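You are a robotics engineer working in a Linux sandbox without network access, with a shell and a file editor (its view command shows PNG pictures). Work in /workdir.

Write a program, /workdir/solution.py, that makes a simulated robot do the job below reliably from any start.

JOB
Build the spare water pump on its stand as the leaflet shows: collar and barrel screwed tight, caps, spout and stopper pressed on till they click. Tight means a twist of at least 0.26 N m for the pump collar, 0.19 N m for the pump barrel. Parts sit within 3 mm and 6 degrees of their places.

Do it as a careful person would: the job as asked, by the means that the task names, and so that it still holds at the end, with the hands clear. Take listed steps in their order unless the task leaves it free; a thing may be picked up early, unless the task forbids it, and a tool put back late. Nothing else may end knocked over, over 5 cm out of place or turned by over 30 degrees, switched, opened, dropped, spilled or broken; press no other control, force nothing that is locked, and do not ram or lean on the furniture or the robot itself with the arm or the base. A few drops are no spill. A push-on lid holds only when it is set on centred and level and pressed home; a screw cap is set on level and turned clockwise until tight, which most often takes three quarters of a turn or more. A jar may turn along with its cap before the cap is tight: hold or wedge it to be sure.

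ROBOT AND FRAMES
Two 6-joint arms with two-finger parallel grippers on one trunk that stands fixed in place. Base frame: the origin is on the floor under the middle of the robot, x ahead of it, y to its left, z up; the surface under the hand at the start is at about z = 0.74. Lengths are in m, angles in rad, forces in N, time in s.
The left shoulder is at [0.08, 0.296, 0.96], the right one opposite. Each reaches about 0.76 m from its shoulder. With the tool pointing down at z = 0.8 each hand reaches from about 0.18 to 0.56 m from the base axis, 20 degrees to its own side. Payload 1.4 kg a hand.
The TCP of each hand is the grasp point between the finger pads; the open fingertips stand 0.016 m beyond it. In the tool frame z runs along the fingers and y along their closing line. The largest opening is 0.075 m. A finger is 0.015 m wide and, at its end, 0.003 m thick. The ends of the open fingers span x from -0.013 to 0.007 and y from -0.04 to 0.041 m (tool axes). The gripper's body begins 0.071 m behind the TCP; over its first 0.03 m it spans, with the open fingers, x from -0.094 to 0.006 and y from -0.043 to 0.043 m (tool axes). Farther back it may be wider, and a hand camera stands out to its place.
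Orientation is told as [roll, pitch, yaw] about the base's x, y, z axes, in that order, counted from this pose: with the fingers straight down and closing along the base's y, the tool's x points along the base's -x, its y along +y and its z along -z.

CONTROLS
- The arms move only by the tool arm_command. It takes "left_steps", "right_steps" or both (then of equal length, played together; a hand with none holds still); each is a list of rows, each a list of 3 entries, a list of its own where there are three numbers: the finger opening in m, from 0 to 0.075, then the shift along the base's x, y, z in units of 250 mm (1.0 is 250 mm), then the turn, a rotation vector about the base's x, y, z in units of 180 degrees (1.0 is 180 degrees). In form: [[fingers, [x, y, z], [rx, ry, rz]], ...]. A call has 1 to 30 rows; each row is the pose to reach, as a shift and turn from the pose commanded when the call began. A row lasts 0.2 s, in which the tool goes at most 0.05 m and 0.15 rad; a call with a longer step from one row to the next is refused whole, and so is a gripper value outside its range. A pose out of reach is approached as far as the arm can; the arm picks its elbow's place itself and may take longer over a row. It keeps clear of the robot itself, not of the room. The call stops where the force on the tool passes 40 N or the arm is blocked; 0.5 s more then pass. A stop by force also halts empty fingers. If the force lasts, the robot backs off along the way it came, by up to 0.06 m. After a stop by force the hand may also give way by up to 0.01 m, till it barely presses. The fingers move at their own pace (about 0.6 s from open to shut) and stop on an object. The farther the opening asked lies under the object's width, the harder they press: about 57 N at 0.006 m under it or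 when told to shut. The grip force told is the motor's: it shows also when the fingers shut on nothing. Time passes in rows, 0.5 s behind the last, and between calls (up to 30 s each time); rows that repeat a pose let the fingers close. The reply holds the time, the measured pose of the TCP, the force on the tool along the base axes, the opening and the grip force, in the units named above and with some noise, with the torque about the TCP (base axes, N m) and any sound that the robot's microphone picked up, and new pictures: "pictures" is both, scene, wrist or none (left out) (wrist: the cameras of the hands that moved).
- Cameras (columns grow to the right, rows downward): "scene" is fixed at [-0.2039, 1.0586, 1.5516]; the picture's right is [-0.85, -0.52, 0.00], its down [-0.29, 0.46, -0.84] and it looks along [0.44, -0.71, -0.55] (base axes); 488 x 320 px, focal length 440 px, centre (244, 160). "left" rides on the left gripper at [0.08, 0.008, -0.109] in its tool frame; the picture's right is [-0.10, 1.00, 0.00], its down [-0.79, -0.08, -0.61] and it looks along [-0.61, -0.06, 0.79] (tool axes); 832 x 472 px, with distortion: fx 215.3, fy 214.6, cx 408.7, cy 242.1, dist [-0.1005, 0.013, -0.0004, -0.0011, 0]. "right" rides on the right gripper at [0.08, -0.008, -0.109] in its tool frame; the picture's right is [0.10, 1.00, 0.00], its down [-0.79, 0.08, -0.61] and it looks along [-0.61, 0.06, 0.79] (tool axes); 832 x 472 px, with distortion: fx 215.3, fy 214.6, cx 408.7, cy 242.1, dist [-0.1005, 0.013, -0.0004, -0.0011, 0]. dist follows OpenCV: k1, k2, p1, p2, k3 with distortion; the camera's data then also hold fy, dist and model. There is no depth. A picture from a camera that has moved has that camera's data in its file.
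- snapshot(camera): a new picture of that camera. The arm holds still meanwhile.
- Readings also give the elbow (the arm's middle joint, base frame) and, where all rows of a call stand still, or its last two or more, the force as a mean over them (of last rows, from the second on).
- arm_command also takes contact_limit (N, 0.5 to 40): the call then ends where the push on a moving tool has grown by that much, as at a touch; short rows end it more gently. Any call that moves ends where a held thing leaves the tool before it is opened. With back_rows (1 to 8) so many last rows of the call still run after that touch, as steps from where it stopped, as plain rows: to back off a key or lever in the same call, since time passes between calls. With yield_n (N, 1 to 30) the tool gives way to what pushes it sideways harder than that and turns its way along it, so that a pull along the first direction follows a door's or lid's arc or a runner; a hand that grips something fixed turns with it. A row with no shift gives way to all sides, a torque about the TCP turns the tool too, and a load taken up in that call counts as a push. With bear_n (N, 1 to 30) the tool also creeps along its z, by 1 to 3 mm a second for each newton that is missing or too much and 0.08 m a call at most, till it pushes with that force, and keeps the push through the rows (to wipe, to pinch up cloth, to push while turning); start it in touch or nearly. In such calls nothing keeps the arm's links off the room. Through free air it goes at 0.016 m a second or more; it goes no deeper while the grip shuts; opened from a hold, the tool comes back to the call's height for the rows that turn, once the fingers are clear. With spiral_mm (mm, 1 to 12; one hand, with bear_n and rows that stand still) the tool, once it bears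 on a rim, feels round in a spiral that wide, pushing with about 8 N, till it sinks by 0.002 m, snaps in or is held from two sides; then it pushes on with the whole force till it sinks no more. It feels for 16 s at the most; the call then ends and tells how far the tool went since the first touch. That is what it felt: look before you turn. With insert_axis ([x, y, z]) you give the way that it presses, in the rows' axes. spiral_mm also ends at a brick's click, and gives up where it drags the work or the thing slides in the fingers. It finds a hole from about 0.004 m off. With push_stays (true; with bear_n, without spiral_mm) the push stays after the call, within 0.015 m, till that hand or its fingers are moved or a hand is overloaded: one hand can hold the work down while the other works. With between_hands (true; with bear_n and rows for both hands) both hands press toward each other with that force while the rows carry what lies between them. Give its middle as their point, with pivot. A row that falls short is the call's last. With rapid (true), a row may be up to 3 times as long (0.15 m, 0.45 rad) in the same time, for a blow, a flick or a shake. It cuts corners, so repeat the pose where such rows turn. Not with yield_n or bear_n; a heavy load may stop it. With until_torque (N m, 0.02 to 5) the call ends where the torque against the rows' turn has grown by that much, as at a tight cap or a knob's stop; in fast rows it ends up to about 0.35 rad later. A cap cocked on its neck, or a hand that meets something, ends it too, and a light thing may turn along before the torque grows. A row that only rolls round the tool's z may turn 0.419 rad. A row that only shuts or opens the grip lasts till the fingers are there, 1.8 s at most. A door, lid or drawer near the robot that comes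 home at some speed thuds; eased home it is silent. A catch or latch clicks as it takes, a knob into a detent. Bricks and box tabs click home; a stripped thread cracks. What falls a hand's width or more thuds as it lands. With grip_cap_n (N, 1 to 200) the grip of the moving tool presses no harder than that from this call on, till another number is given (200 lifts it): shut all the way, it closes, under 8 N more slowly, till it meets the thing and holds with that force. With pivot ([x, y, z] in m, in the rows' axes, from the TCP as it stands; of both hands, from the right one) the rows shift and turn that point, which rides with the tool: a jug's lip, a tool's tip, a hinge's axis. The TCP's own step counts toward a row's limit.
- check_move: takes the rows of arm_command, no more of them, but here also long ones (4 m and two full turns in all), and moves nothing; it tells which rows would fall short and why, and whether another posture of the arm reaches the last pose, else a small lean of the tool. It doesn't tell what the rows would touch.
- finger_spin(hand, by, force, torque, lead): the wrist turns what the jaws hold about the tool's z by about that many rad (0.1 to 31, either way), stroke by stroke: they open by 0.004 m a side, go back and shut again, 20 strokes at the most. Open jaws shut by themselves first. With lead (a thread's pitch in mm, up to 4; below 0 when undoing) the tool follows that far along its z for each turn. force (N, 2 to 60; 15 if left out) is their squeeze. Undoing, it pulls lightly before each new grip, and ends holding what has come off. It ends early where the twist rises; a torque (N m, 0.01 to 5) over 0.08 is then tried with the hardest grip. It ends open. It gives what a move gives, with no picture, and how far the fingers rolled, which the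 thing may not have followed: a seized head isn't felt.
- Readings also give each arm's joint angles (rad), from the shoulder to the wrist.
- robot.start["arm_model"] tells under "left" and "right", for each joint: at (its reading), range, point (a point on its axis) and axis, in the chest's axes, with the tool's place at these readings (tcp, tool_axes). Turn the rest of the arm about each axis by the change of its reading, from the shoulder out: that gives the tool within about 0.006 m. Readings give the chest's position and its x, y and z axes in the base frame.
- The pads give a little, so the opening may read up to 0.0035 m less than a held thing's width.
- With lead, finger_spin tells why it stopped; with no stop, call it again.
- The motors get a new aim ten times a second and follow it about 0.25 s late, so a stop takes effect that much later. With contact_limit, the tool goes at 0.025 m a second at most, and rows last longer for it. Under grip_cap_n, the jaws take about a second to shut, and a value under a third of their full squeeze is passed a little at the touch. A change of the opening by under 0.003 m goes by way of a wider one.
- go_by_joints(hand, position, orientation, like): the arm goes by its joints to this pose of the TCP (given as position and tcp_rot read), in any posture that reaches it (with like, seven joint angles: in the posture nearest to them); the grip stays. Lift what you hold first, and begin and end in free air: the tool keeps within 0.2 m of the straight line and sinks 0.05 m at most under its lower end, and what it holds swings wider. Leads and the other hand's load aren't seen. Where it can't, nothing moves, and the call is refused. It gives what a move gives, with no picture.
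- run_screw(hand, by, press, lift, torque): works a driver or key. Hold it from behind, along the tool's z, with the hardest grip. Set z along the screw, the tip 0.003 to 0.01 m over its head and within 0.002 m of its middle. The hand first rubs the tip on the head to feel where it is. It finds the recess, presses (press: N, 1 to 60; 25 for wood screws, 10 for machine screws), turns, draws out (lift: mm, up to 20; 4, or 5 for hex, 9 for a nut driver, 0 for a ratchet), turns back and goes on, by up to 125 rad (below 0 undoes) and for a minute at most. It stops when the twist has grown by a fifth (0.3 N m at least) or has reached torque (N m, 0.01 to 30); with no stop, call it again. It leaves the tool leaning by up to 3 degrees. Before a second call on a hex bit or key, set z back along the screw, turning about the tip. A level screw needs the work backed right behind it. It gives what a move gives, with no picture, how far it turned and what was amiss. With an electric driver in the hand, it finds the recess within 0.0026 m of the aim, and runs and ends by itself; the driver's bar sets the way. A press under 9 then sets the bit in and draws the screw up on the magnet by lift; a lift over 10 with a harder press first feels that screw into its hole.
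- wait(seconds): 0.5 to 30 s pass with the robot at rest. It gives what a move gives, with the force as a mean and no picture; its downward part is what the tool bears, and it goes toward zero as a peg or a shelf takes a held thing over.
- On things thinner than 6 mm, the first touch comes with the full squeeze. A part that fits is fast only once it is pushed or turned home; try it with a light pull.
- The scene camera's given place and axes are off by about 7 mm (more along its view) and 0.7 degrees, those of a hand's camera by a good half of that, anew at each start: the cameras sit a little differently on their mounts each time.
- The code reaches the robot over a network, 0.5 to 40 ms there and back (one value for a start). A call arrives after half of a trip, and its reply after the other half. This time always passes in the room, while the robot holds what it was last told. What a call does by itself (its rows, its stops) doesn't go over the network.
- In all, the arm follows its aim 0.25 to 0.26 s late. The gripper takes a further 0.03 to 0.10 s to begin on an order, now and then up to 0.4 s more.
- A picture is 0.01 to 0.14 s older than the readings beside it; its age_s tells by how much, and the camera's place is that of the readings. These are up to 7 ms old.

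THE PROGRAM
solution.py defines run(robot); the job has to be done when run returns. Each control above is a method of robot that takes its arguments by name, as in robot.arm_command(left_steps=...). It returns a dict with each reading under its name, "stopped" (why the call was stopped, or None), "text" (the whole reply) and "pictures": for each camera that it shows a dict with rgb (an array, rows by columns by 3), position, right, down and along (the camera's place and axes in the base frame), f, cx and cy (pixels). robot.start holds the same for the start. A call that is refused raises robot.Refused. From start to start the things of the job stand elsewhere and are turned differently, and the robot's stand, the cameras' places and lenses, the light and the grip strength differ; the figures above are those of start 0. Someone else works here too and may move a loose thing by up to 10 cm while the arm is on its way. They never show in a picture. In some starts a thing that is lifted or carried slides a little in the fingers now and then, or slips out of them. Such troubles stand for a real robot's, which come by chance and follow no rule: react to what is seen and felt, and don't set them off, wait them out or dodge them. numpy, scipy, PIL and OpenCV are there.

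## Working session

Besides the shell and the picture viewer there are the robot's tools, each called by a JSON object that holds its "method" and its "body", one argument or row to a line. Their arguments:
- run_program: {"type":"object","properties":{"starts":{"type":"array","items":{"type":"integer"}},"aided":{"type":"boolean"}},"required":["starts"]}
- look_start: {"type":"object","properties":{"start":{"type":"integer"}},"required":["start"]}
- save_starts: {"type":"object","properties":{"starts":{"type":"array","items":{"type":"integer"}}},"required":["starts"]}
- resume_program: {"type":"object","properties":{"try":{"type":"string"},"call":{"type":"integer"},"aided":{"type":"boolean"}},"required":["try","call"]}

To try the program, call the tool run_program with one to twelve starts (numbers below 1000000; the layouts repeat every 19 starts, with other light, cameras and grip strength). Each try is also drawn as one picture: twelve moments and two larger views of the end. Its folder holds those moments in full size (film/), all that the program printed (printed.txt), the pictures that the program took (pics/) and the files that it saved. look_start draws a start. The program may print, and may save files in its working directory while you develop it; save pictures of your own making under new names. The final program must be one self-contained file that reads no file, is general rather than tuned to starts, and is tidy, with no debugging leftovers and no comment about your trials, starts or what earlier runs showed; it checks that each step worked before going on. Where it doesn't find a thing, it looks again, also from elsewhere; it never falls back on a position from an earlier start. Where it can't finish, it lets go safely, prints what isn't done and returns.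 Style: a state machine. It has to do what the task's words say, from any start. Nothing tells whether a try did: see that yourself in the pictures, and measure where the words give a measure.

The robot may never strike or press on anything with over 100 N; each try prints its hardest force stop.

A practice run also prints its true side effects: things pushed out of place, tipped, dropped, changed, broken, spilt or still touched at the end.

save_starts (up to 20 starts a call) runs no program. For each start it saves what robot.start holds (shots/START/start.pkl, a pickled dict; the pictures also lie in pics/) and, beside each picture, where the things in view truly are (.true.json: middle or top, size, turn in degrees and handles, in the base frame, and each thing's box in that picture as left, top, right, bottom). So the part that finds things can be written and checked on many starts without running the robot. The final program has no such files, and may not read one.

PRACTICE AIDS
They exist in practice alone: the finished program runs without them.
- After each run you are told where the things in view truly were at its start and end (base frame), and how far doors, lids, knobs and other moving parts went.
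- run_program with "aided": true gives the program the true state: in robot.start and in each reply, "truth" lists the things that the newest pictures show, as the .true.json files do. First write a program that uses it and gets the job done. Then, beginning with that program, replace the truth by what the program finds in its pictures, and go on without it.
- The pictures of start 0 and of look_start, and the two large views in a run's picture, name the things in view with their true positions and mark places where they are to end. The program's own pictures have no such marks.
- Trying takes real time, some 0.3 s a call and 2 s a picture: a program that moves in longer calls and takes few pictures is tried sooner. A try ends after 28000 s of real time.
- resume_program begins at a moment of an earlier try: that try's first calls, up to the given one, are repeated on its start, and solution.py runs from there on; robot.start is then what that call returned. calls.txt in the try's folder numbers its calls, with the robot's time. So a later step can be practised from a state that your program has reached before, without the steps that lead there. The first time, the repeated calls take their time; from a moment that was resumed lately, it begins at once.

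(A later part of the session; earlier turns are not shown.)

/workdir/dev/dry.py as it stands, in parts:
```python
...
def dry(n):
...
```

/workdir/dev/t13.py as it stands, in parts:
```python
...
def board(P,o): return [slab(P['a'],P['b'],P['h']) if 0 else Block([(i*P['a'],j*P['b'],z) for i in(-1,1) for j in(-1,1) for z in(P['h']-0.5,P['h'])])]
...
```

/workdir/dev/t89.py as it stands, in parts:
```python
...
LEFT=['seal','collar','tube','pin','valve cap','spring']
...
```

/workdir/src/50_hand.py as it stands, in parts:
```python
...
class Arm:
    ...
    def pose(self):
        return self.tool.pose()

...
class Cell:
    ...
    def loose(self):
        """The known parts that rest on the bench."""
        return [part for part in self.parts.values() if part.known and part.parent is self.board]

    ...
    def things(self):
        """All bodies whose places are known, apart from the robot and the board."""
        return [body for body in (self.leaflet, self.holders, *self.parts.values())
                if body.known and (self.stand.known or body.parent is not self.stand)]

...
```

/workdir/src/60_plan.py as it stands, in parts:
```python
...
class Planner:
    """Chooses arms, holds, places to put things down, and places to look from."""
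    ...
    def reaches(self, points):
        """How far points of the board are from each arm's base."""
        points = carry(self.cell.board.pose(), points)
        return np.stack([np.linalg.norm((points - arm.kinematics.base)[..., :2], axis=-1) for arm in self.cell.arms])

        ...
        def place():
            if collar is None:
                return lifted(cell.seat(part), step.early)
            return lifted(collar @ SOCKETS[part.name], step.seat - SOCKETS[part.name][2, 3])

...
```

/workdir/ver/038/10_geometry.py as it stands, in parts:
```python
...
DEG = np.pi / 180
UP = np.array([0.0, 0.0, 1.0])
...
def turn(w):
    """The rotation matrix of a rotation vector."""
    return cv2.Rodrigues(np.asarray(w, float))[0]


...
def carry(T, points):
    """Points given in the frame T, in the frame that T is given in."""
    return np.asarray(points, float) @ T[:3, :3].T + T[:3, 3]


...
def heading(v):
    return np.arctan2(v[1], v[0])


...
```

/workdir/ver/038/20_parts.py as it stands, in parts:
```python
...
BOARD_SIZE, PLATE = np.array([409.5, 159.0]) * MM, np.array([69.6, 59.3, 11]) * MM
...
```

```bash
cd /workdir/dev; pkill -f t89.py; grep -B1 -h "^1098" /tmp/a.txt | cut -c1-300; cp /tmp/a.txt /tmp/a0.txt; cp /tmp/b.txt /tmp/b0.txt; (nohup python t89.py 1098 1014 1030 1060 1017 1040 1046 > /tmp/a.txt 2>&1 &) ; (nohup python t89.py 1064 1088 1049 1059 1065 1081 > /tmp/b.txt 2>&1 &); sleep 570; cat /tmp/a.txt /tmp/b.txt | sed 's/ o[0-9]*\/[0-9]*//g' | uniq | cut -c1-520
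```

```text
   UNBLOCK collar at [0.675 0.431 0.74 ] board [-0.23   0.236 -0.009] reach [0.629 0.955] stand [0.425 0.126 0.749] starts 0 alone 0 near [('leaflet', 45), ('valve cap', 101), ('holders', 136)]
1098 SLIDE143 stand:L12/18(0.1) seal:L0/18(0.2) >0.0 o64/101 Setback: no way was found to move the collar. tube:L24/18(0.4) v Setback: no way was found to move the collar. Setback: no way was found to move the collar. Setback: no way was found to move the collar. Not done: collar, tube, pin, valve c
   UNBLOCK collar at [0.675 0.431 0.74 ] board [-0.23   0.236 -0.009] reach [0.629 0.955] stand [0.425 0.126 0.749] starts 0 alone 0 near [('leaflet', 45), ('tube', 57), ('valve cap', 101)]
   UNBLOCK collar at [0.675 0.431 0.74 ] board [-0.23   0.236 -0.009] reach [0.629 0.955] stand [0.425 0.126 0.749] starts 0 alone 4 near [('leaflet', 45), ('tube', 57), ('valve cap', 101)]
1098 SLIDE143 stand:L12/18(0.1) seal:L0/18(0.2) >0.0 Setback: no way was found to move the collar. tube:L24/18(0.4) v colla:L44/12(1.7) >1.9 tube:L36/18(0.6) >0.5 pin:L0/18(0.1) >0.0 valve:L24/18(0.4) >0.0 sprin:L12/18(0.1) >0.0 bello:R36/18(0.6) >0.0 plung:L36/18(0.6) >0.0 barre:R44/18(0.8) >0.0 push :L12/18(0.2) >0.0 spout:L12/18(0.9) >0.3 stopp:R44/18(0.8) >0.0 The pump is built. | strokes [6, 6] calls 305 rows 3616 pics 116 t 90
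1014 seal:L0/18(0.2) >0.0 colla*27:L0/18(5.6) >3.9 tube:L52/8(1.7) >0.5 pin:L0/18(0.2) >0.1 valve:L12/18(0.1) >0.0 sprin:L12/18(0.1) >0.0 bello:R24/18(0.4) >0.0 plung:R-27/8(2.8) >0.3 barre:L12/18(0.2) >0.2 push :R36/18(1.4) >0.0 spout:L-27/18(1.6) >0.2 stopp:R44/18(0.8) >0.1 The pump is built. | strokes [6, 6] calls 284 rows 3434 pics 110 t 121
1030 seal:L-15/18(0.7) >0.4 colla*30:L0/12(5.6) >2.6 tube:L12/18(0.1) >0.6 pin:L0/18(0.1) >0.0 valve:L0/18(0.1) >0.0 sprin:L12/18(0.1) >0.0 bello:R24/18(0.4) >0.0 plung:R24/18(0.4) >0.0 barre:L12/18(0.2) >0.0 push :R-15/18(0.9) >0.3 spout:L12/18(0.7) >0.0 stopp:R44/18(0.8) >0.2 The pump is built. | strokes [6, 6] calls 285 rows 3514 pics 110 t 109
1060 seal:L0/18(0.1) >0.0 colla*27:L0/18(5.2) >1.2 tube:L12/18(0.1) >0.6 pin:L0/18(0.1) >0.0 valve:L0/18(0.1) >0.0 sprin:L0/18(0.1) >0.0 bello:L0/18(0.1) >0.1 plung:L0/18(0.3) >0.1 barre:L24/18(0.5) >0.0 push :L12/18(0.2) >0.0 spout:L12/18(0.7) >0.1 stopp:L0/18(0.2) >1.5 The pump is built. | strokes [6, 6] calls 280 rows 3383 pics 110 t 78
1017 seal:L0/18(0.1) >0.0 colla*30:L0/18(5.6) >0.8 tube:L12/18(0.1) >0.6 pin:L0/18(0.1) >0.0 valve:L-27/18(0.9) >0.1 sprin:L12/18(0.1) >0.0 bello:L12/18(0.1) >0.0 plung:R0/18(0.2) >0.1 barre:R12/18(0.1) >0.0 push :L12/18(0.2) >0.0 spout:R12/18(0.6) >0.0 stopp:R0/18(0.1) >1.6 The pump is built. | strokes [6, 6] calls 283 rows 3500 pics 110 t 80
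   UNBLOCK push cap at [ 0.646 -0.128  0.74 ] board [ 0.281  0.281 -0.009] reach [0.725 0.611] stand [0.338 0.077 0.749] starts 0 alone 0 near [('leaflet', 50), ('stopper', 135), ('holders', 252)]
1040 seal:L0/8(0.5) >0.0 colla:L0/18(0.1) >1.7 tube:L12/18(0.1) >0.6 pin:L0/18(0.1) >0.0 valve:L0/18(0.1) >0.0 sprin:L0/18(0.1) >0.0 bello:L12/18(0.1) >0.0 plung:R12/18(0.1) >0.1 barre:R24/18(0.4) >0.0 Setback: no way was found to move the push cap. push :R44/18(1.7) >0.0 spout:L12/18(0.7) >0.1 stopp:R44/18(0.8) >0.1 The pump is built. | strokes [6, 6] calls 282 rows 3398 pics 110 t 82
   UNBLOCK spring at [0.678 0.321 0.74 ] board [-0.175  0.245 -0.009] reach [0.619 0.876] stand [0.37  0.043 0.749] starts 0 alone 0 near [('leaflet', 50), ('push cap', 179), ('holders', 191)]
1064 valve:L0/18(0.1) v push :L0/18(0.1) v SLIDE135 stand:L12/18(0.1) seal:L0/18(0.1) >0.0 colla:L0/18(0.1) >1.8 tube:L12/18(0.1) >0.6 pin:L0/18(0.1) >0.0 valve:R12/18(0.1) >0.0 Setback: no way was found to move the spring. sprin:L44/18(0.8) >0.0 bello:R12/18(0.2) >0.0 plung:L12/18(0.1) >0.0 barre:R24/18(0.4) >0.0 push :L12/18(0.2) >0.0 spout:L36/18(0.7) >0.0 stopp:R44/18(0.8) >0.2 The pump is built. | strokes [6, 6] calls 316 rows 3786 pics 120 t 116
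   UNBLOCK tube at [0.601 0.513 0.74 ] board [-0.363  0.28  -0.009] reach [0.581 0.976] stand [0.351 0.156 0.749] starts 0 alone 0 near [('leaflet', 41), ('spring', 42), ('holders', 166)]
1088 seal:L0/18(0.1) >0.0 colla:L-27/12(1.2) >2.8 Setback: no way was found to move the tube. tube:L52/18(1.0) >0.5 pin:L-15/18(0.7) >0.2 valve:L0/18(0.1) >0.0 sprin:L24/18(0.4) >0.0 bello:L-15/18(1.4) >0.1 plung:R36/18(0.6) >0.0 barre:L12/18(0.2) >0.0 push :R36/18(1.3) >0.0 spout:L12/18(0.7) >0.1 stopp:L-15/18(0.8) >0.4 The pump is built. | strokes [6, 6] calls 284 rows 3501 pics 110 t 109
   UNBLOCK push cap at [ 0.656 -0.32   0.74 ] board [ 0.38   0.264 -0.009] reach [0.86  0.596] stand [ 0.374 -0.063  0.749] starts 0 alone 0 near [('leaflet', 48), ('stopper', 98), ('holders', 266)]
1049 SLIDE146 stand:L12/18(0.1) seal:R0/18(0.2) >0.0 colla:L12/18(0.2) >1.4 tube:L24/18(0.4) >0.5 pin:L0/18(0.1) >0.3 valve:L12/18(0.2) >0.0 sprin:L12/18(0.1) >0.1 bello:R12/18(0.1) >0.0 plung:R12/18(0.1) >0.0 barre:R12/18(0.2) >0.2 Setback: no way was found to move the push cap. push :R44/18(1.7) >0.0 spout:R36/18(0.6) >0.3 stopp:R0/18(0.2) >1.7 The pump is built. | strokes [6, 6] calls 297 rows 3594 pics 112 t 84
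   UNBLOCK push cap at [ 0.682 -0.213  0.74 ] board [ 0.208  0.252 -0.009] reach [0.806 0.628] stand [0.37  0.042 0.749] starts 0 alone 0 near [('leaflet', 48), ('stopper', 117), ('holders', 222)]
1059 SLIDE123 stand:L24/18(0.4) seal:L0/18(0.1) >0.0 colla:L12/12(0.4) >3.4 tube:L12/18(0.1) >0.6 pin:L0/18(0.2) >0.0 valve:R12/18(0.1) >0.0 sprin:L12/18(0.1) >0.0 bello:R12/18(0.2) >0.0 plung:R12/18(0.1) >0.0 barre:R24/18(0.4) >0.0 Setback: no way was found to move the push cap. push :R44/18(2.2) >0.0 spout:R36/18(0.6) >0.0 stopp:R24/18(0.4) v stopp:L52/18(1.0) >0.4 The pump is built. | strokes [6, 6] calls 312 rows 3719 pics 116 t 139
```

```bash
cd /workdir; cat /tmp/a.txt /tmp/b.txt | grep -c built; grep -h "^## take" runs/0[2-3]*/tap.txt | awk '{print $3,$4}' | sed 's/ open//; s/:[LR]/ /; s/ :/ /' | awk '{p=$NF; if (p>=65||p<=-50) print $1,p}' | sort | uniq -c; cd dev; cat > t92.py <<'E'
import t89
from t89 import *
base=t89.q2
KINDS=['tube','pin','valve cap','stopper','plunger','barrel','spring','bellows']
def q3(seed,R):
    cell=base(seed,R); rng=np.random.default_rng(seed+7); name=KINDS[seed%8]; p=cell.parts[name]; P=Planner(cell)
    skin=lambda b: carry(b.local,b.skin)[:,:2]
    trees=[cKDTree(skin(b)) for b in cell.things() if b is not p]
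    rests=[r for r in p.rests if abs(r[2,2])<0.6]
    for k in range(3000):
        s=-1 if name in LEFT else 1
        if rng.random()<0.5: x,y,a=s*rng.uniform(0.42,0.47),rng.uniform(-0.14,0.2),(0 if s>0 else np.pi)
        else: x,y,a=s*rng.uniform(-0.1,0.43),rng.uniform(0.17,0.22),np.pi/2
        r=rests[0]; T=pose(turn((a+rng.normal(0,0.6)-heading(r[:,2]))*UP),(x,y,-0.009))@r
        p.local=T
        if (abs(skin(p))<BOARD_SIZE).all(1).any(): continue
        if all(t.query(skin(p))[0].min()>0.03 for t in trees) and P.reaches(T[:3,3]).min()<0.6 and p.place()[0]>0.2 and (y<0.19 or abs(x-cell.leaflet.local[0,3])>0.22): break
    sys.stdout.write(f'  LYING {name} {p.place().round(2)} local {T[:2,3].round(2)} dir {heading(p.pose()[:,2])/DEG:.0f}\n')
    for b in cell.loose():
        if b not in (p,cell.stand) and b.name!='spout' and b.local[1,3]>0.16: b.known=True
    return cell
dry.__globals__['quick']=q3
if __name__=='__main__':
    for s in sys.argv[1:]: dry(int(s))
E
pkill -f t89.py; (FAST=1 nohup python t92.py $(seq 2000 2015) > /tmp/a.txt 2>&1 &) ; (FAST=1 nohup python t92.py $(seq 2016 2031) > /tmp/b.txt 2>&1 &); sleep 540; cat > show92.py <<'E'
import re,sys
name=None
for f in sys.argv[1:]:
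  for l in open(f):
    if 'LYING' in l: head=l.strip(); name=l.split()[1][:5]; n=0
    elif 'UNBLOCK' in l: n+=1; last=l.strip()
    elif l[0].isdigit():
        l=re.sub(r' o\d+/\d+','',l)
        print(l.split()[0],head,'|',' '.join(m[0] for m in re.finditer(re.escape(name)+r' ?:\S+( v| >\S+)?',l)),'|','built' if 'built' in l else 'FAIL '+str(set(re.findall(r'Setback: ([^.]*)',l))),('unblocks %d %s'%(n,re.sub(r' board.*starts',' starts',last)[8:]) if n else ''))
E
python show92.py /tmp/a.txt /tmp/b.txt
```

```text
11
      1 bello -50
      3 bello 65
      2 pin -80
      3 pin 80
      1 tube -50
2000 LYING tube [0.52 0.43 0.75] local [-0.43  0.18] dir 127 | tube:L44/18(1.0) >0.6 | built 
2001 LYING pin [0.42 0.54 0.75] local [-0.45  0.07] dir 74 | pin:L80/18(1.6) >0.8 | built 
2002 LYING valve cap [0.53 0.48 0.75] local [-0.42  0.09] dir 103 | valve:L80/12(2.0) >0.0 | built 
2003 LYING stopper [ 0.4  -0.29  0.75] local [ 0.44 -0.03] dir -106 | stopp:R65/18(1.5) >0.2 | built 
2004 LYING plunger [ 0.52 -0.39  0.76] local [0.43 0.18] dir -68 | plung:R50/18(4.3) v plung:L65/18(1.3) >0.0 | built unblocks 1 plunger at [ 0.515 -0.389  0.765] starts 0 alone 0 near [('stopper', 93), ('push cap', 120), ('barrel', 192)]
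2005 LYING barrel [ 0.53 -0.16  0.77] local [0.32 0.16] dir -12 | barre:R80/18(1.9) v barre:L44/18(1.0) >0.0 | built 
2006 LYING spring [0.24 0.51 0.76] local [-0.42 -0.08] dir 62 | sprin:L65/18(1.3) >0.0 | built 
2007 LYING bellows [ 0.49 -0.12  0.76] local [0.27 0.16] dir -12 | bello:R80/8(3.0) >0.0 | built 
2008 LYING tube [0.55 0.43 0.75] local [-0.43  0.11] dir 65 | tube:L80/5(3.2) v tube:R24/18(0.4) >0.5 | built 
2009 LYING pin [0.59 0.46 0.75] local [-0.4   0.21] dir 1 | pin:L65/18(2.8) v pin:L80/18(1.5) >0.9 | built 
2010 LYING valve cap [0.57 0.44 0.75] local [-0.44  0.1 ] dir 133 | valve:L52/18(1.2) >0.0 | built 
2011 LYING stopper [ 0.51 -0.38  0.75] local [0.42 0.18] dir -127 | stopp:R52/18(1.7) v stopp:L44/18(0.8) >0.1 | built 
2016 LYING tube [0.44 0.43 0.75] local [-0.43  0.1 ] dir 58 | tube:L80/18(1.5) v tube:L44/18(0.9) >0.6 | built 
2017 LYING pin [0.6  0.22 0.75] local [-0.02  0.18] dir -33 | pin:L65/18(2.8) v pin:R65/18(1.7) >0.5 | built 
2018 LYING valve cap [0.56 0.57 0.75] local [-0.42  0.19] dir 76 | valve:L65/8(3.5) v valve:R52/18(1.2) >0.0 | built 
2019 LYING stopper [ 0.37 -0.29  0.75] local [0.44 0.01] dir -43 | stopp:R80/18(1.5) >0.7 | built 
2020 LYING plunger [ 0.25 -0.34  0.76] local [ 0.43 -0.09] dir -164 |  | FAIL {'no way was found to move the plunger'} unblocks 5 plunger at [ 0.255 -0.343  0.765] starts 0 alone 0 near [('stopper', 102), ('holders', 105), ('spout', 165)]
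2021 LYING barrel [ 0.62 -0.44  0.77] local [0.44 0.13] dir -150 | barre:R-50/18(1.5) v barre:L12/18(0.1) >0.0 | built 
2022 LYING spring [0.52 0.42 0.76] local [-0.38  0.19] dir -6 | sprin:L80/18(1.9) v sprin:L52/18(1.1) >0.0 | built 
2023 LYING bellows [ 0.55 -0.26  0.76] local [0.46 0.12] dir -0 | bello:R65/18(2.2) v bello:L65/18(1.3) >0.0 | built 
2024 LYING tube [0.52 0.4  0.75] local [-0.41  0.18] dir 100 | tube:L52/18(1.1) >0.5 | built 
2025 LYING pin [0.33 0.62 0.75] local [-0.42 -0.09] dir 96 | pin:L80/18(1.5) >0.8 | built 
```

```bash
cd /workdir; sed -n '106,261p' src/35_search.py
```

```text
Find = namedtuple("Find", "score place part")


def merit(option):
    return option.score


class Finder:
    """Looks for parts in kept views: first by their colour, then by their outline in each resting pose."""

    WORKPLACE = (Sighting.BENCH[..., :2] < NEIGHBOUR).any(2)

    def __init__(self, cell, sightings):
        self.cell, self.sightings = cell, sightings

    def spots(self, part, height):
        """Places on the bench where something has about the part's colour and size."""
        size = np.clip(np.ptp(part.core[:, 0]) / 0.01, 1.2, 5)
        votes = np.zeros(self.WORKPLACE.shape)
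        for sighting in self.sightings:
            like = np.float32(sighting.map(part, height))
            blob = cv2.GaussianBlur(like, (0, 0), 0.6 * size) - cv2.GaussianBlur(like, (0, 0), 2 * size)
            votes = votes + np.sqrt(np.maximum(cv2.dilate(blob, np.ones((3, 3))), 0))
        votes = cv2.GaussianBlur(votes / (sum(s.seen for s in self.sightings) + 0.5), (0, 0), 1)
        peaks = (votes == cv2.dilate(votes, np.ones((7, 7)))) & (votes > 0.1) & self.WORKPLACE
        return Sighting.BENCH[peaks][np.argsort(-votes[peaks])]

    def poses(self, part, spot, rest):
        """Ways in which the part may rest so at a spot: flat on a surface, or leaning over an edge."""
        if rest is part.rests[0] and part.name == "spout":
            return [SPOUT_HOLDER]
        floors = self.cell.floor(spot + (part.radius + 10 * MM) * RING, part)
        supports = [shift(z=height) for height in np.unique(floors)]
        if np.ptp(floors) and rest is part.rests[0] and part.radius > 0.012 and part.name != "stand":
            across = np.cross(UP, unit((floors.mean() - floors) @ RING))
            supports += [pose(turn(lean * across), (floors.min() + lean * part.radius) * UP)
                         for lean in np.ptp(floors) / part.radius * np.array([0.6, 0.85])]
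        return [pose(t=spot) @ support @ pose(turn(k * 105 * DEG * UP)) @ rest
                for k in range(1 if abs(rest[2, 2]) > 0.99 else 24) for support in supports]

    def stands(self, part, place):
        """Whether a part could stand upright so, neither sunk into an edge nor afloat."""
        def gaps(radius):
            ring = carry(place, radius * RING)
            return ring[:, 2] - self.cell.floor(ring, part)

        if part.name in ("spout", "stand"):
            return True
        if tilt(place) < DEG:
            return gaps(part.radius - 3 * MM).min() > -MM and gaps(3 * MM).min() < MM
        high_side = carry(place, RING)[:, 2].argmax()
        return gaps(5 * MM).max() > 2 * MM and gaps(part.radius + 2 * MM)[high_side] < 9 * MM

    def judge(self, part, solids, place, sightings, summed=False):
        """How well the views show the solids near a pose, and the pose shifted to where they do best.

        The score is a mean over the outline; if summed, every edge that fits better than by chance adds to it."""
        ghost, board = copy.copy(part), self.cell.board.pose()
        ghost.parent, ghost.local, ghost.solids = None, board @ place, solids
        middle, total, weight = carry(place, part.middle), np.zeros(SHIFTS.shape[:2]), 0.15
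        for sighting, blockers in sightings:
            view = sighting.view
            outline = view.outline(ghost, blockers)
            share = len(outline) / max(outline.total, 1)
            if share > 0.4 and len(outline) > 7:
                shifts = view.pixels(carry(board, middle + SHIFTS)) - view.pixels(carry(board, middle))
                reach = int(min(np.abs(shifts).max(), 30)) + 2
                score = cv2.dilate(view.matches(outline, reach, sighting.likeness(part)), np.ones((3, 3)))
                score = sample(np.maximum(score, 0.85 * cv2.dilate(score, np.ones((7, 7)))), shifts + reach)
                total += len(outline) * (score - 0.2) if summed else share * score
                weight += 0 if summed else share
        total = cv2.GaussianBlur(total, (0, 0), 0.6)
        return total.max() / weight, pose(t=SHIFTS[np.unravel_index(total.argmax(), total.shape)]) @ place

    def witnesses(self, part, middle):
        """The sightings that show a place best, each with the bodies that hide some of what is around it."""
        point, found = carry(self.cell.board.pose(), middle), []
        around = point + part.size * np.vstack([np.eye(3), -np.eye(3), np.zeros(3)]) * 0.8
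        others = [body for body in self.cell.things() if body is not part]
        for sighting in self.sightings:
            view = sighting.view
            if view.covers(point):
                blockers = [body for body in sighting.own + others if view.hidden(around, [body]).any()]
                sight = point - view.camera.place()
                area = (sight @ view.camera.pose()[:3, 2]) / (sight @ sight) ** 1.5
                found.append((view.shows(around, blockers).mean() ** 2 * area, sighting, blockers))
        return [entry[1:] for entry in sorted(found, key=lambda entry: -entry[0])[:4] if entry[0] > 0]

    def best(self, part, rest, spot):
        """The best match of the part's core at a spot. Standing firm on the board is preferred if it fits as well."""
        def rated(place, witnesses):
            score, place = self.judge(part, part.solids[:None if part.name == "spout" else 1], place, witnesses)
            if rest is not part.rests[0]:
                score -= 0.07
            elif not self.stands(part, place):
                score -= 0.15
            score -= 0.05 * sum(np.hypot(*(place[:3, 3] - miss)[:2]) < 0.025 for miss in part.misses)
            return Find(score - 0.04 * (abs(place[:2, 3]) > BOARD_SIZE + 0.02).any(), place, part)

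        witnesses, tried = self.witnesses(part, spot + carry(rest, part.middle)[2] * UP), []
        for place in self.poses(part, spot, rest):
            tried.append(rated(place, witnesses[:1]))
            if len(tried) == 7 and max(tried, key=merit).score < 0.18:
                break
        leaders = sorted(tried, key=merit)[-4:]
        return max((rated(find.place, witnesses) if find.score > 0.15 else find for find in leaders), key=merit)

    @staticmethod
    def fall(part, middle):
        """The way that a part has toppled: as it lay before, away from where it stood, or else off the board."""
        if abs(part.local[2, 2]) < 0.5:
            return part.local[:2, 2]
        moved = (middle - part.local[:3, 3])[:2]
        if 0.015 < np.linalg.norm(moved) < 0.15:
            return moved
        return middle[:2] - np.clip(middle[:2], -0.8 * BOARD_SIZE, 0.8 * BOARD_SIZE)

    def spun(self, part, place):
        """The pose turned to where the whole part fits best: about its own axis, or if it lies, end for end."""
        middle = carry(place, part.middle)
        witnesses = self.witnesses(part, middle)[:2]
        if abs(place[2, 2]) < 0.5:
            halves = [180 * (place[:2, 2] @ self.fall(part, middle) < 0)] if part.name in PLAIN else [0, 180]
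            spins = [about(middle, (half + k) * DEG * UP) @ place for half in halves for k in (-10, -5, 0, 5, 10)]
            return max((self.judge(part, part.solids, T, witnesses, True) for T in spins), key=lambda pair: pair[0])[1]
        spins = [place @ pose(turn(k * 6 * DEG * UP)) for k in range({"stand": 30, "collar": 60}.get(part.name, 1))]
        return max(spins, key=lambda T: self.judge(part, part.solids, T, witnesses)[0])

    def vacant(self, spot, room):
        """Whether neither the leaflet nor a known part stands at a spot."""
        x, y, _ = carry(inverse(self.cell.leaflet.local), spot)
        return (abs(x) > 0.225 or y < -0.105) and all(
            np.hypot(*(spot - carry(part.local, part.middle))[:2]) > room + np.ptp(part.core, axis=0).min() / 2
            for part in self.cell.loose())

    def finds(self, part, rests, near):
        """Matches at the likeliest spots that no known part takes up, if asked only around `near`."""
        for rest in rests:
            if rest is part.rests[0] and part.name == "spout":
                spots = [carry(SPOUT_HOLDER, part.middle) * [1, 1, 0]]
            else:
                spots = [spot for spot in self.spots(part, carry(rest, part.middle)[2] - 3 * MM)
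                         if self.vacant(spot, 0) and (near is None or np.hypot(*(spot - near)[:2]) < 0.15)]
            for spot in spots[:5 if part.name in HUES else 24 // len(rests) + 4]:
                yield self.best(part, rest, spot)

    def search(self, parts, near=None):
        """Enter the parts that are found in the belief: first those that clearly stand upright, then the rest."""
        for least, count in ((0.66, 1), (0.33, None)):
            finds = [find for part in parts if not part.known for find in self.finds(part, part.rests[:count], near)]
            for score, place, part in sorted(finds, key=merit, reverse=True):
                if score > least and not part.known and self.vacant(carry(place, part.middle), 2 * MM):
                    place = self.spun(part, place)
                    firm = min(abs(place[2, 2] - rest[2, 2]) for rest in part.rests) < 1e-4 and part.name != "spout"
                    part.put(self.cell.board, place, doubt(4, 0.3, 0.1, 5) if firm else doubt(4, 1.5, 3, 5))
                    part.known = True
```

```bash
cd /workdir; pgrep -af "t9|t8" ; ls; ls ver | tail -5; cat dev/build.sh; wc -l src/* solution.py; diff <(cat ver/037/solution.txt) solution.py | head -5
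```

```text
ck
dev
old
pics
runs
shots
solution.py
src
start0
tab.py
v
ver
034
035
036
037
038
#!/bin/bash
cd /workdir; cat src/*.py > solution.py; python -c "import ast;ast.parse(open('solution.py').read())"; wc -l solution.py
   239 src/10_geometry.py
   142 src/20_parts.py
   424 src/30_vision.py
   261 src/35_search.py
   116 src/40_arm.py
   412 src/50_hand.py
   493 src/60_plan.py
   445 src/70_job.py
  2512 solution.py
  5044 total
```

```bash
cd /workdir; dev/build.sh; awk 'length>120{print FILENAME": "FNR": "length}' solution.py; diff ver/037/solution.txt solution.py; python -m pyflakes solution.py 2>&1 | head
```

```text
2532 solution.py
368d367
< SPOUT_BEND = np.array([0, -6, 57.5]) * MM    # a second place to take the spout
372a372,383
> class Grip(namedtuple("Grip", "point width ledged angles price")):
>     """A place to take a part by, and the directions in degrees in which the hand may point there."""
> 
> 
> # The spout's bend; the collar's upper ring, and the wall of that ring together with either socket.
> OTHER_GRIPS = {name: [Grip(np.array(point) * MM, width * MM, *rest) for point, width, *rest in grips]
>                for name, grips in (("spout", [((0, -6, 57.5), 10.2, False, range(0, 360, 15), 0.5)]),
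>                                    ("collar", [((0, 0, 28.4), 47.6, True, (-140, -40, 40, 140), 5),
>                                                ((0, -32.7, 27.6), 30.6, True, (0, 180), 5),
>                                                ((0, 31, 27.6), 27.3, True, (0, 180), 5)]))}
> 
> 
1187c1198,1199
<         self.cell, self.side, self.opening, self.held, self.pinch = cell, side, self.OPEN, None, None
---
>         self.cell, self.side, self.opening = cell, side, self.OPEN
>         self.held = self.pinch = self.width = None
1246c1258
<         if self.held and self.gap < 0.5 * STEPS[self.held.name].width:
---
>         if self.held and self.gap < 0.5 * self.width:
1342,1343c1354,1355
<     def hold(self, part, point):
<         """Note that the fingers have closed on a point of a part."""
---
>     def hold(self, part, point, width):
>         """Note that the fingers have closed on a point of a part, where it has a width."""
1346c1358
<         self.held, self.pinch = part, point
---
>         self.held, self.pinch, self.width = part, point, width
1389c1401
<         self.stand, self.readings = self.parts["stand"], {}
---
>         self.stand, self.readings, self.cramped = self.parts["stand"], {}, False
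1611c1623,1624
<     The clouds in `close` are worked on and so may be come near; those in `more` count like any other thing."""
---
>     The clouds in `close` are worked on and so may be come near; those in `more` count like any other thing.
>     Large things, whose edges are known less well, get extra room unless the work is cramped."""
1627a1641
>         broader, berth = (1.05, self.WIDE) if cell.cramped else (1.2, self.FAR)
1630c1644
<                 clouds.append((carry(body.pose(), body.skin * [1.2, 1, 1]), (7 * MM, 9 * MM)))
---
>                 clouds.append((carry(body.pose(), body.skin * [broader, 1, 1]), (7 * MM, 9 * MM)))
1635c1649
<         clouds += [(self.DECK, self.FAR), (carry(board, self.FENCE), self.FAR),
---
>         clouds += [(self.DECK, berth), (carry(board, self.FENCE), berth),
1730c1744
< PITCHES = (0, 12, 24, 36, 44, 52, 65, 80, 100, 115, 130, 155, 180, -15, -50, -65, -100, -125)
---
> PITCHES = (0, 12, 24, 36, 44, 52, 65, 80, 100, 115, 130, 155, 180, -15, -27, -50, -65, -100, -125)
1731a1746
> Hold = namedtuple("Hold", "cost tool width")
1738,1741c1753,1756
<     by_foot = (2 * part.middle[2] - step.grip) * UP
<     points = [step.grip * UP, by_foot] + [SPOUT_BEND] * (part.name == "spout")
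<     for point, pitch, spin in itertools.product(points, PITCHES, SPINS[:1] if part.round else SPINS):
<         if point is by_foot and abs(pitch) < 90:
---
>     usual = Grip(step.grip * UP, step.width, part.name in LEDGED, [0] if part.round else range(0, 360, 15), 0)
>     by_foot = usual._replace(point=(2 * part.middle[2] - step.grip) * UP)
>     for grip, pitch in itertools.product([usual, by_foot, *OTHER_GRIPS.get(part.name, ())], PITCHES):
>         if grip is by_foot and abs(pitch) < 90:
1743,1750c1758,1766
<         depth = PAD + 2.5 * MM * (abs(pitch) > 45 and step.width < 0.025)
<         higher = 0.07 * MM * min(abs(pitch), 40) * (part.name in LEDGED and abs(pitch) < 60)
<         tool = pose(t=point + higher * UP) @ spin @ pose(hand_axes(0, -pitch * DEG)) @ shift(z=-depth)
<         back = UP if abs(pitch) < 90 else -tool[:3, 2]
<         skins = [carry(inverse(tool), part.skin - height * back) for height in (0, 0.01, 0.02, 0.03)]
<         if (-0.2 * MM < Shape.empty(step.width).distances(skins[0]).min() < (1.5 if point is by_foot else 5) * MM
<                 and Shape.empty(step.width + 0.012).distances(np.vstack(skins)).min() > 2.5 * MM):
<             found.append(Option(abs(pitch - 5) / 50 + 0.3 * (pitch < 0) + 0.5 * (point is SPOUT_BEND), tool))
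---
>         depth = PAD + 2.5 * MM * (abs(pitch) > 45 and grip.width < 0.025)
>         higher = 0.07 * MM * min(abs(pitch), 40) * (grip.ledged and abs(pitch) < 60)
>         for angle in grip.angles:
>             tool = pose(hand_axes(angle * DEG, -pitch * DEG), grip.point + higher * UP) @ shift(z=-depth)
>             back = UP if abs(pitch) < 90 else -tool[:3, 2]
>             skins = [carry(inverse(tool), part.skin - height * back) for height in (0, 0.01, 0.02, 0.03)]
>             if (-0.2 * MM < Shape.empty(grip.width).distances(skins[0]).min() < (1.5 if grip is by_foot else 5) * MM
>                     and Shape.empty(grip.width + 0.012).distances(np.vstack(skins)).min() > 2.5 * MM):
>                 found.append(Hold(abs(pitch - 5) / 50 + 0.3 * (pitch < 0) + grip.price, tool, grip.width))
1761c1777
<         return self.target() @ (inverse(self.arm.held.local) if self.arm.held else self.hold)
---
>         return self.target() @ (inverse(self.arm.held.local) if self.arm.held else self.hold.tool)
1795,1796c1811,1812
<     def rate(self, arm, tool):
<         """The cost of having the tool there, and the opening to come with."""
---
>     def rate(self, arm, tool, width):
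>         """The cost of having the tool there, shut to a width, and the opening to come with."""
1802c1818
<         scene, width, options = self.scenes[arm], STEPS[self.part.name].width, [(np.inf, 0)]
---
>         scene, options = self.scenes[arm], [(np.inf, 0)]
1817c1833,1835
<     def rating(self, arm, tool):
---
>     def rating(self, arm, place, hold):
>         """The rate for a hold on the part at a place; each is worked out only once."""
>         tool = place @ hold.tool
1820c1838
<             self.rated[key] = self.rate(arm, tool)
---
>             self.rated[key] = self.rate(arm, tool, hold.width)
1828c1846
<                 rating, opening = self.rating(arm, place @ spin @ hold)
---
>                 rating, opening = self.rating(arm, place @ spin, hold)
1893c1911
<         return [Stance(hold.cost + 0.5 * self.spurned[arm, id(hold.tool)], arm, hold.tool, None, None, 0)
---
>         return [Stance(hold.cost + 0.5 * self.spurned[arm, id(hold)], arm, hold, None, None, 0)
1898c1916,1917
<         held = [Stance(0, arm, inverse(part.local), None, None, 0) for arm in self.cell.arms if arm.held is part]
---
>         held = [Stance(0, arm, Hold(0, inverse(part.local), arm.width), None, None, 0)
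>                 for arm in self.cell.arms if arm.held is part]
2023c2042
<         upright, options = [hold.tool for hold in holds(part) if hold.tool[2, 2] < -0.999], []
---
>         upright, options = [hold for hold in holds(part) if hold.tool[2, 2] < -0.999 and hold.cost < 1], []
2025c2044
<             (rating, opening), steps = site.rating(arm, level() @ spin @ hold), 0
---
>             (rating, opening), steps = site.rating(arm, level() @ spin, hold), 0
2028c2047
<             while steps < 12 and turning.rating(arm, level() @ spin @ SPINS[-steps - 1] @ hold)[0] < np.inf:
---
>             while steps < 12 and turning.rating(arm, level() @ spin @ SPINS[-steps - 1], hold)[0] < np.inf:
2210,2211c2229,2230
<         """No arm can take the part: look for it anew, and if that is no help, take a neighbour away."""
<         part, self.blocked = self.todo[0], not self.blocked
---
>         """No arm can take the part: look for it anew and ask for less room; if that is no help, move a neighbour."""
>         part, self.blocked, self.cell.cramped = self.todo[0], not self.blocked, True
2325a2345
>         cell.cramped = False
2423c2443
<         arm, part, step = stance.arm, stance.site.part, STEPS[stance.site.part.name]
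---
>         arm, part, width = stance.arm, stance.site.part, stance.hold.width
2425,2426c2445,2446
<         arm.grip(0, grip_cap_n=30 if step.joint == "laid" else 50)
<         if arm.gap < 0.3 * step.width and part.parent is self.cell.board:
---
>         arm.grip(0, grip_cap_n=30 if STEPS[part.name].joint == "laid" else 50)
>         if arm.gap < 0.3 * width and part.parent is self.cell.board:
2428,2429c2448,2449
<         if not -4.5 * MM < arm.gap - step.width < 2 * MM:
<             raise Setback(f"the fingers didn't close on the {step.name}")
---
>         if not -4.5 * MM < arm.gap - width < 2 * MM:
>             raise Setback(f"the fingers didn't close on the {part.name}")
2436c2456
<         stance.arm.hold(stance.site.part, carry(stance.spin @ stance.hold, PAD * UP))
---
>         stance.arm.hold(stance.site.part, carry(stance.spin @ stance.hold.tool, PAD * UP), stance.hold.width)
python3.13: No module named pyflakes
```

```bash
cd /workdir; mkdir -p ver/039; cp solution.py ver/039/solution.txt; cp -r src ver/039/; ls ver/039 ver/037
```

```text
ver/037:
10_geometry.py
20_parts.py
30_vision.py
35_search.py
40_arm.py
50_hand.py
60_plan.py
70_job.py
solution.txt

ver/039:
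solution.txt
src
```

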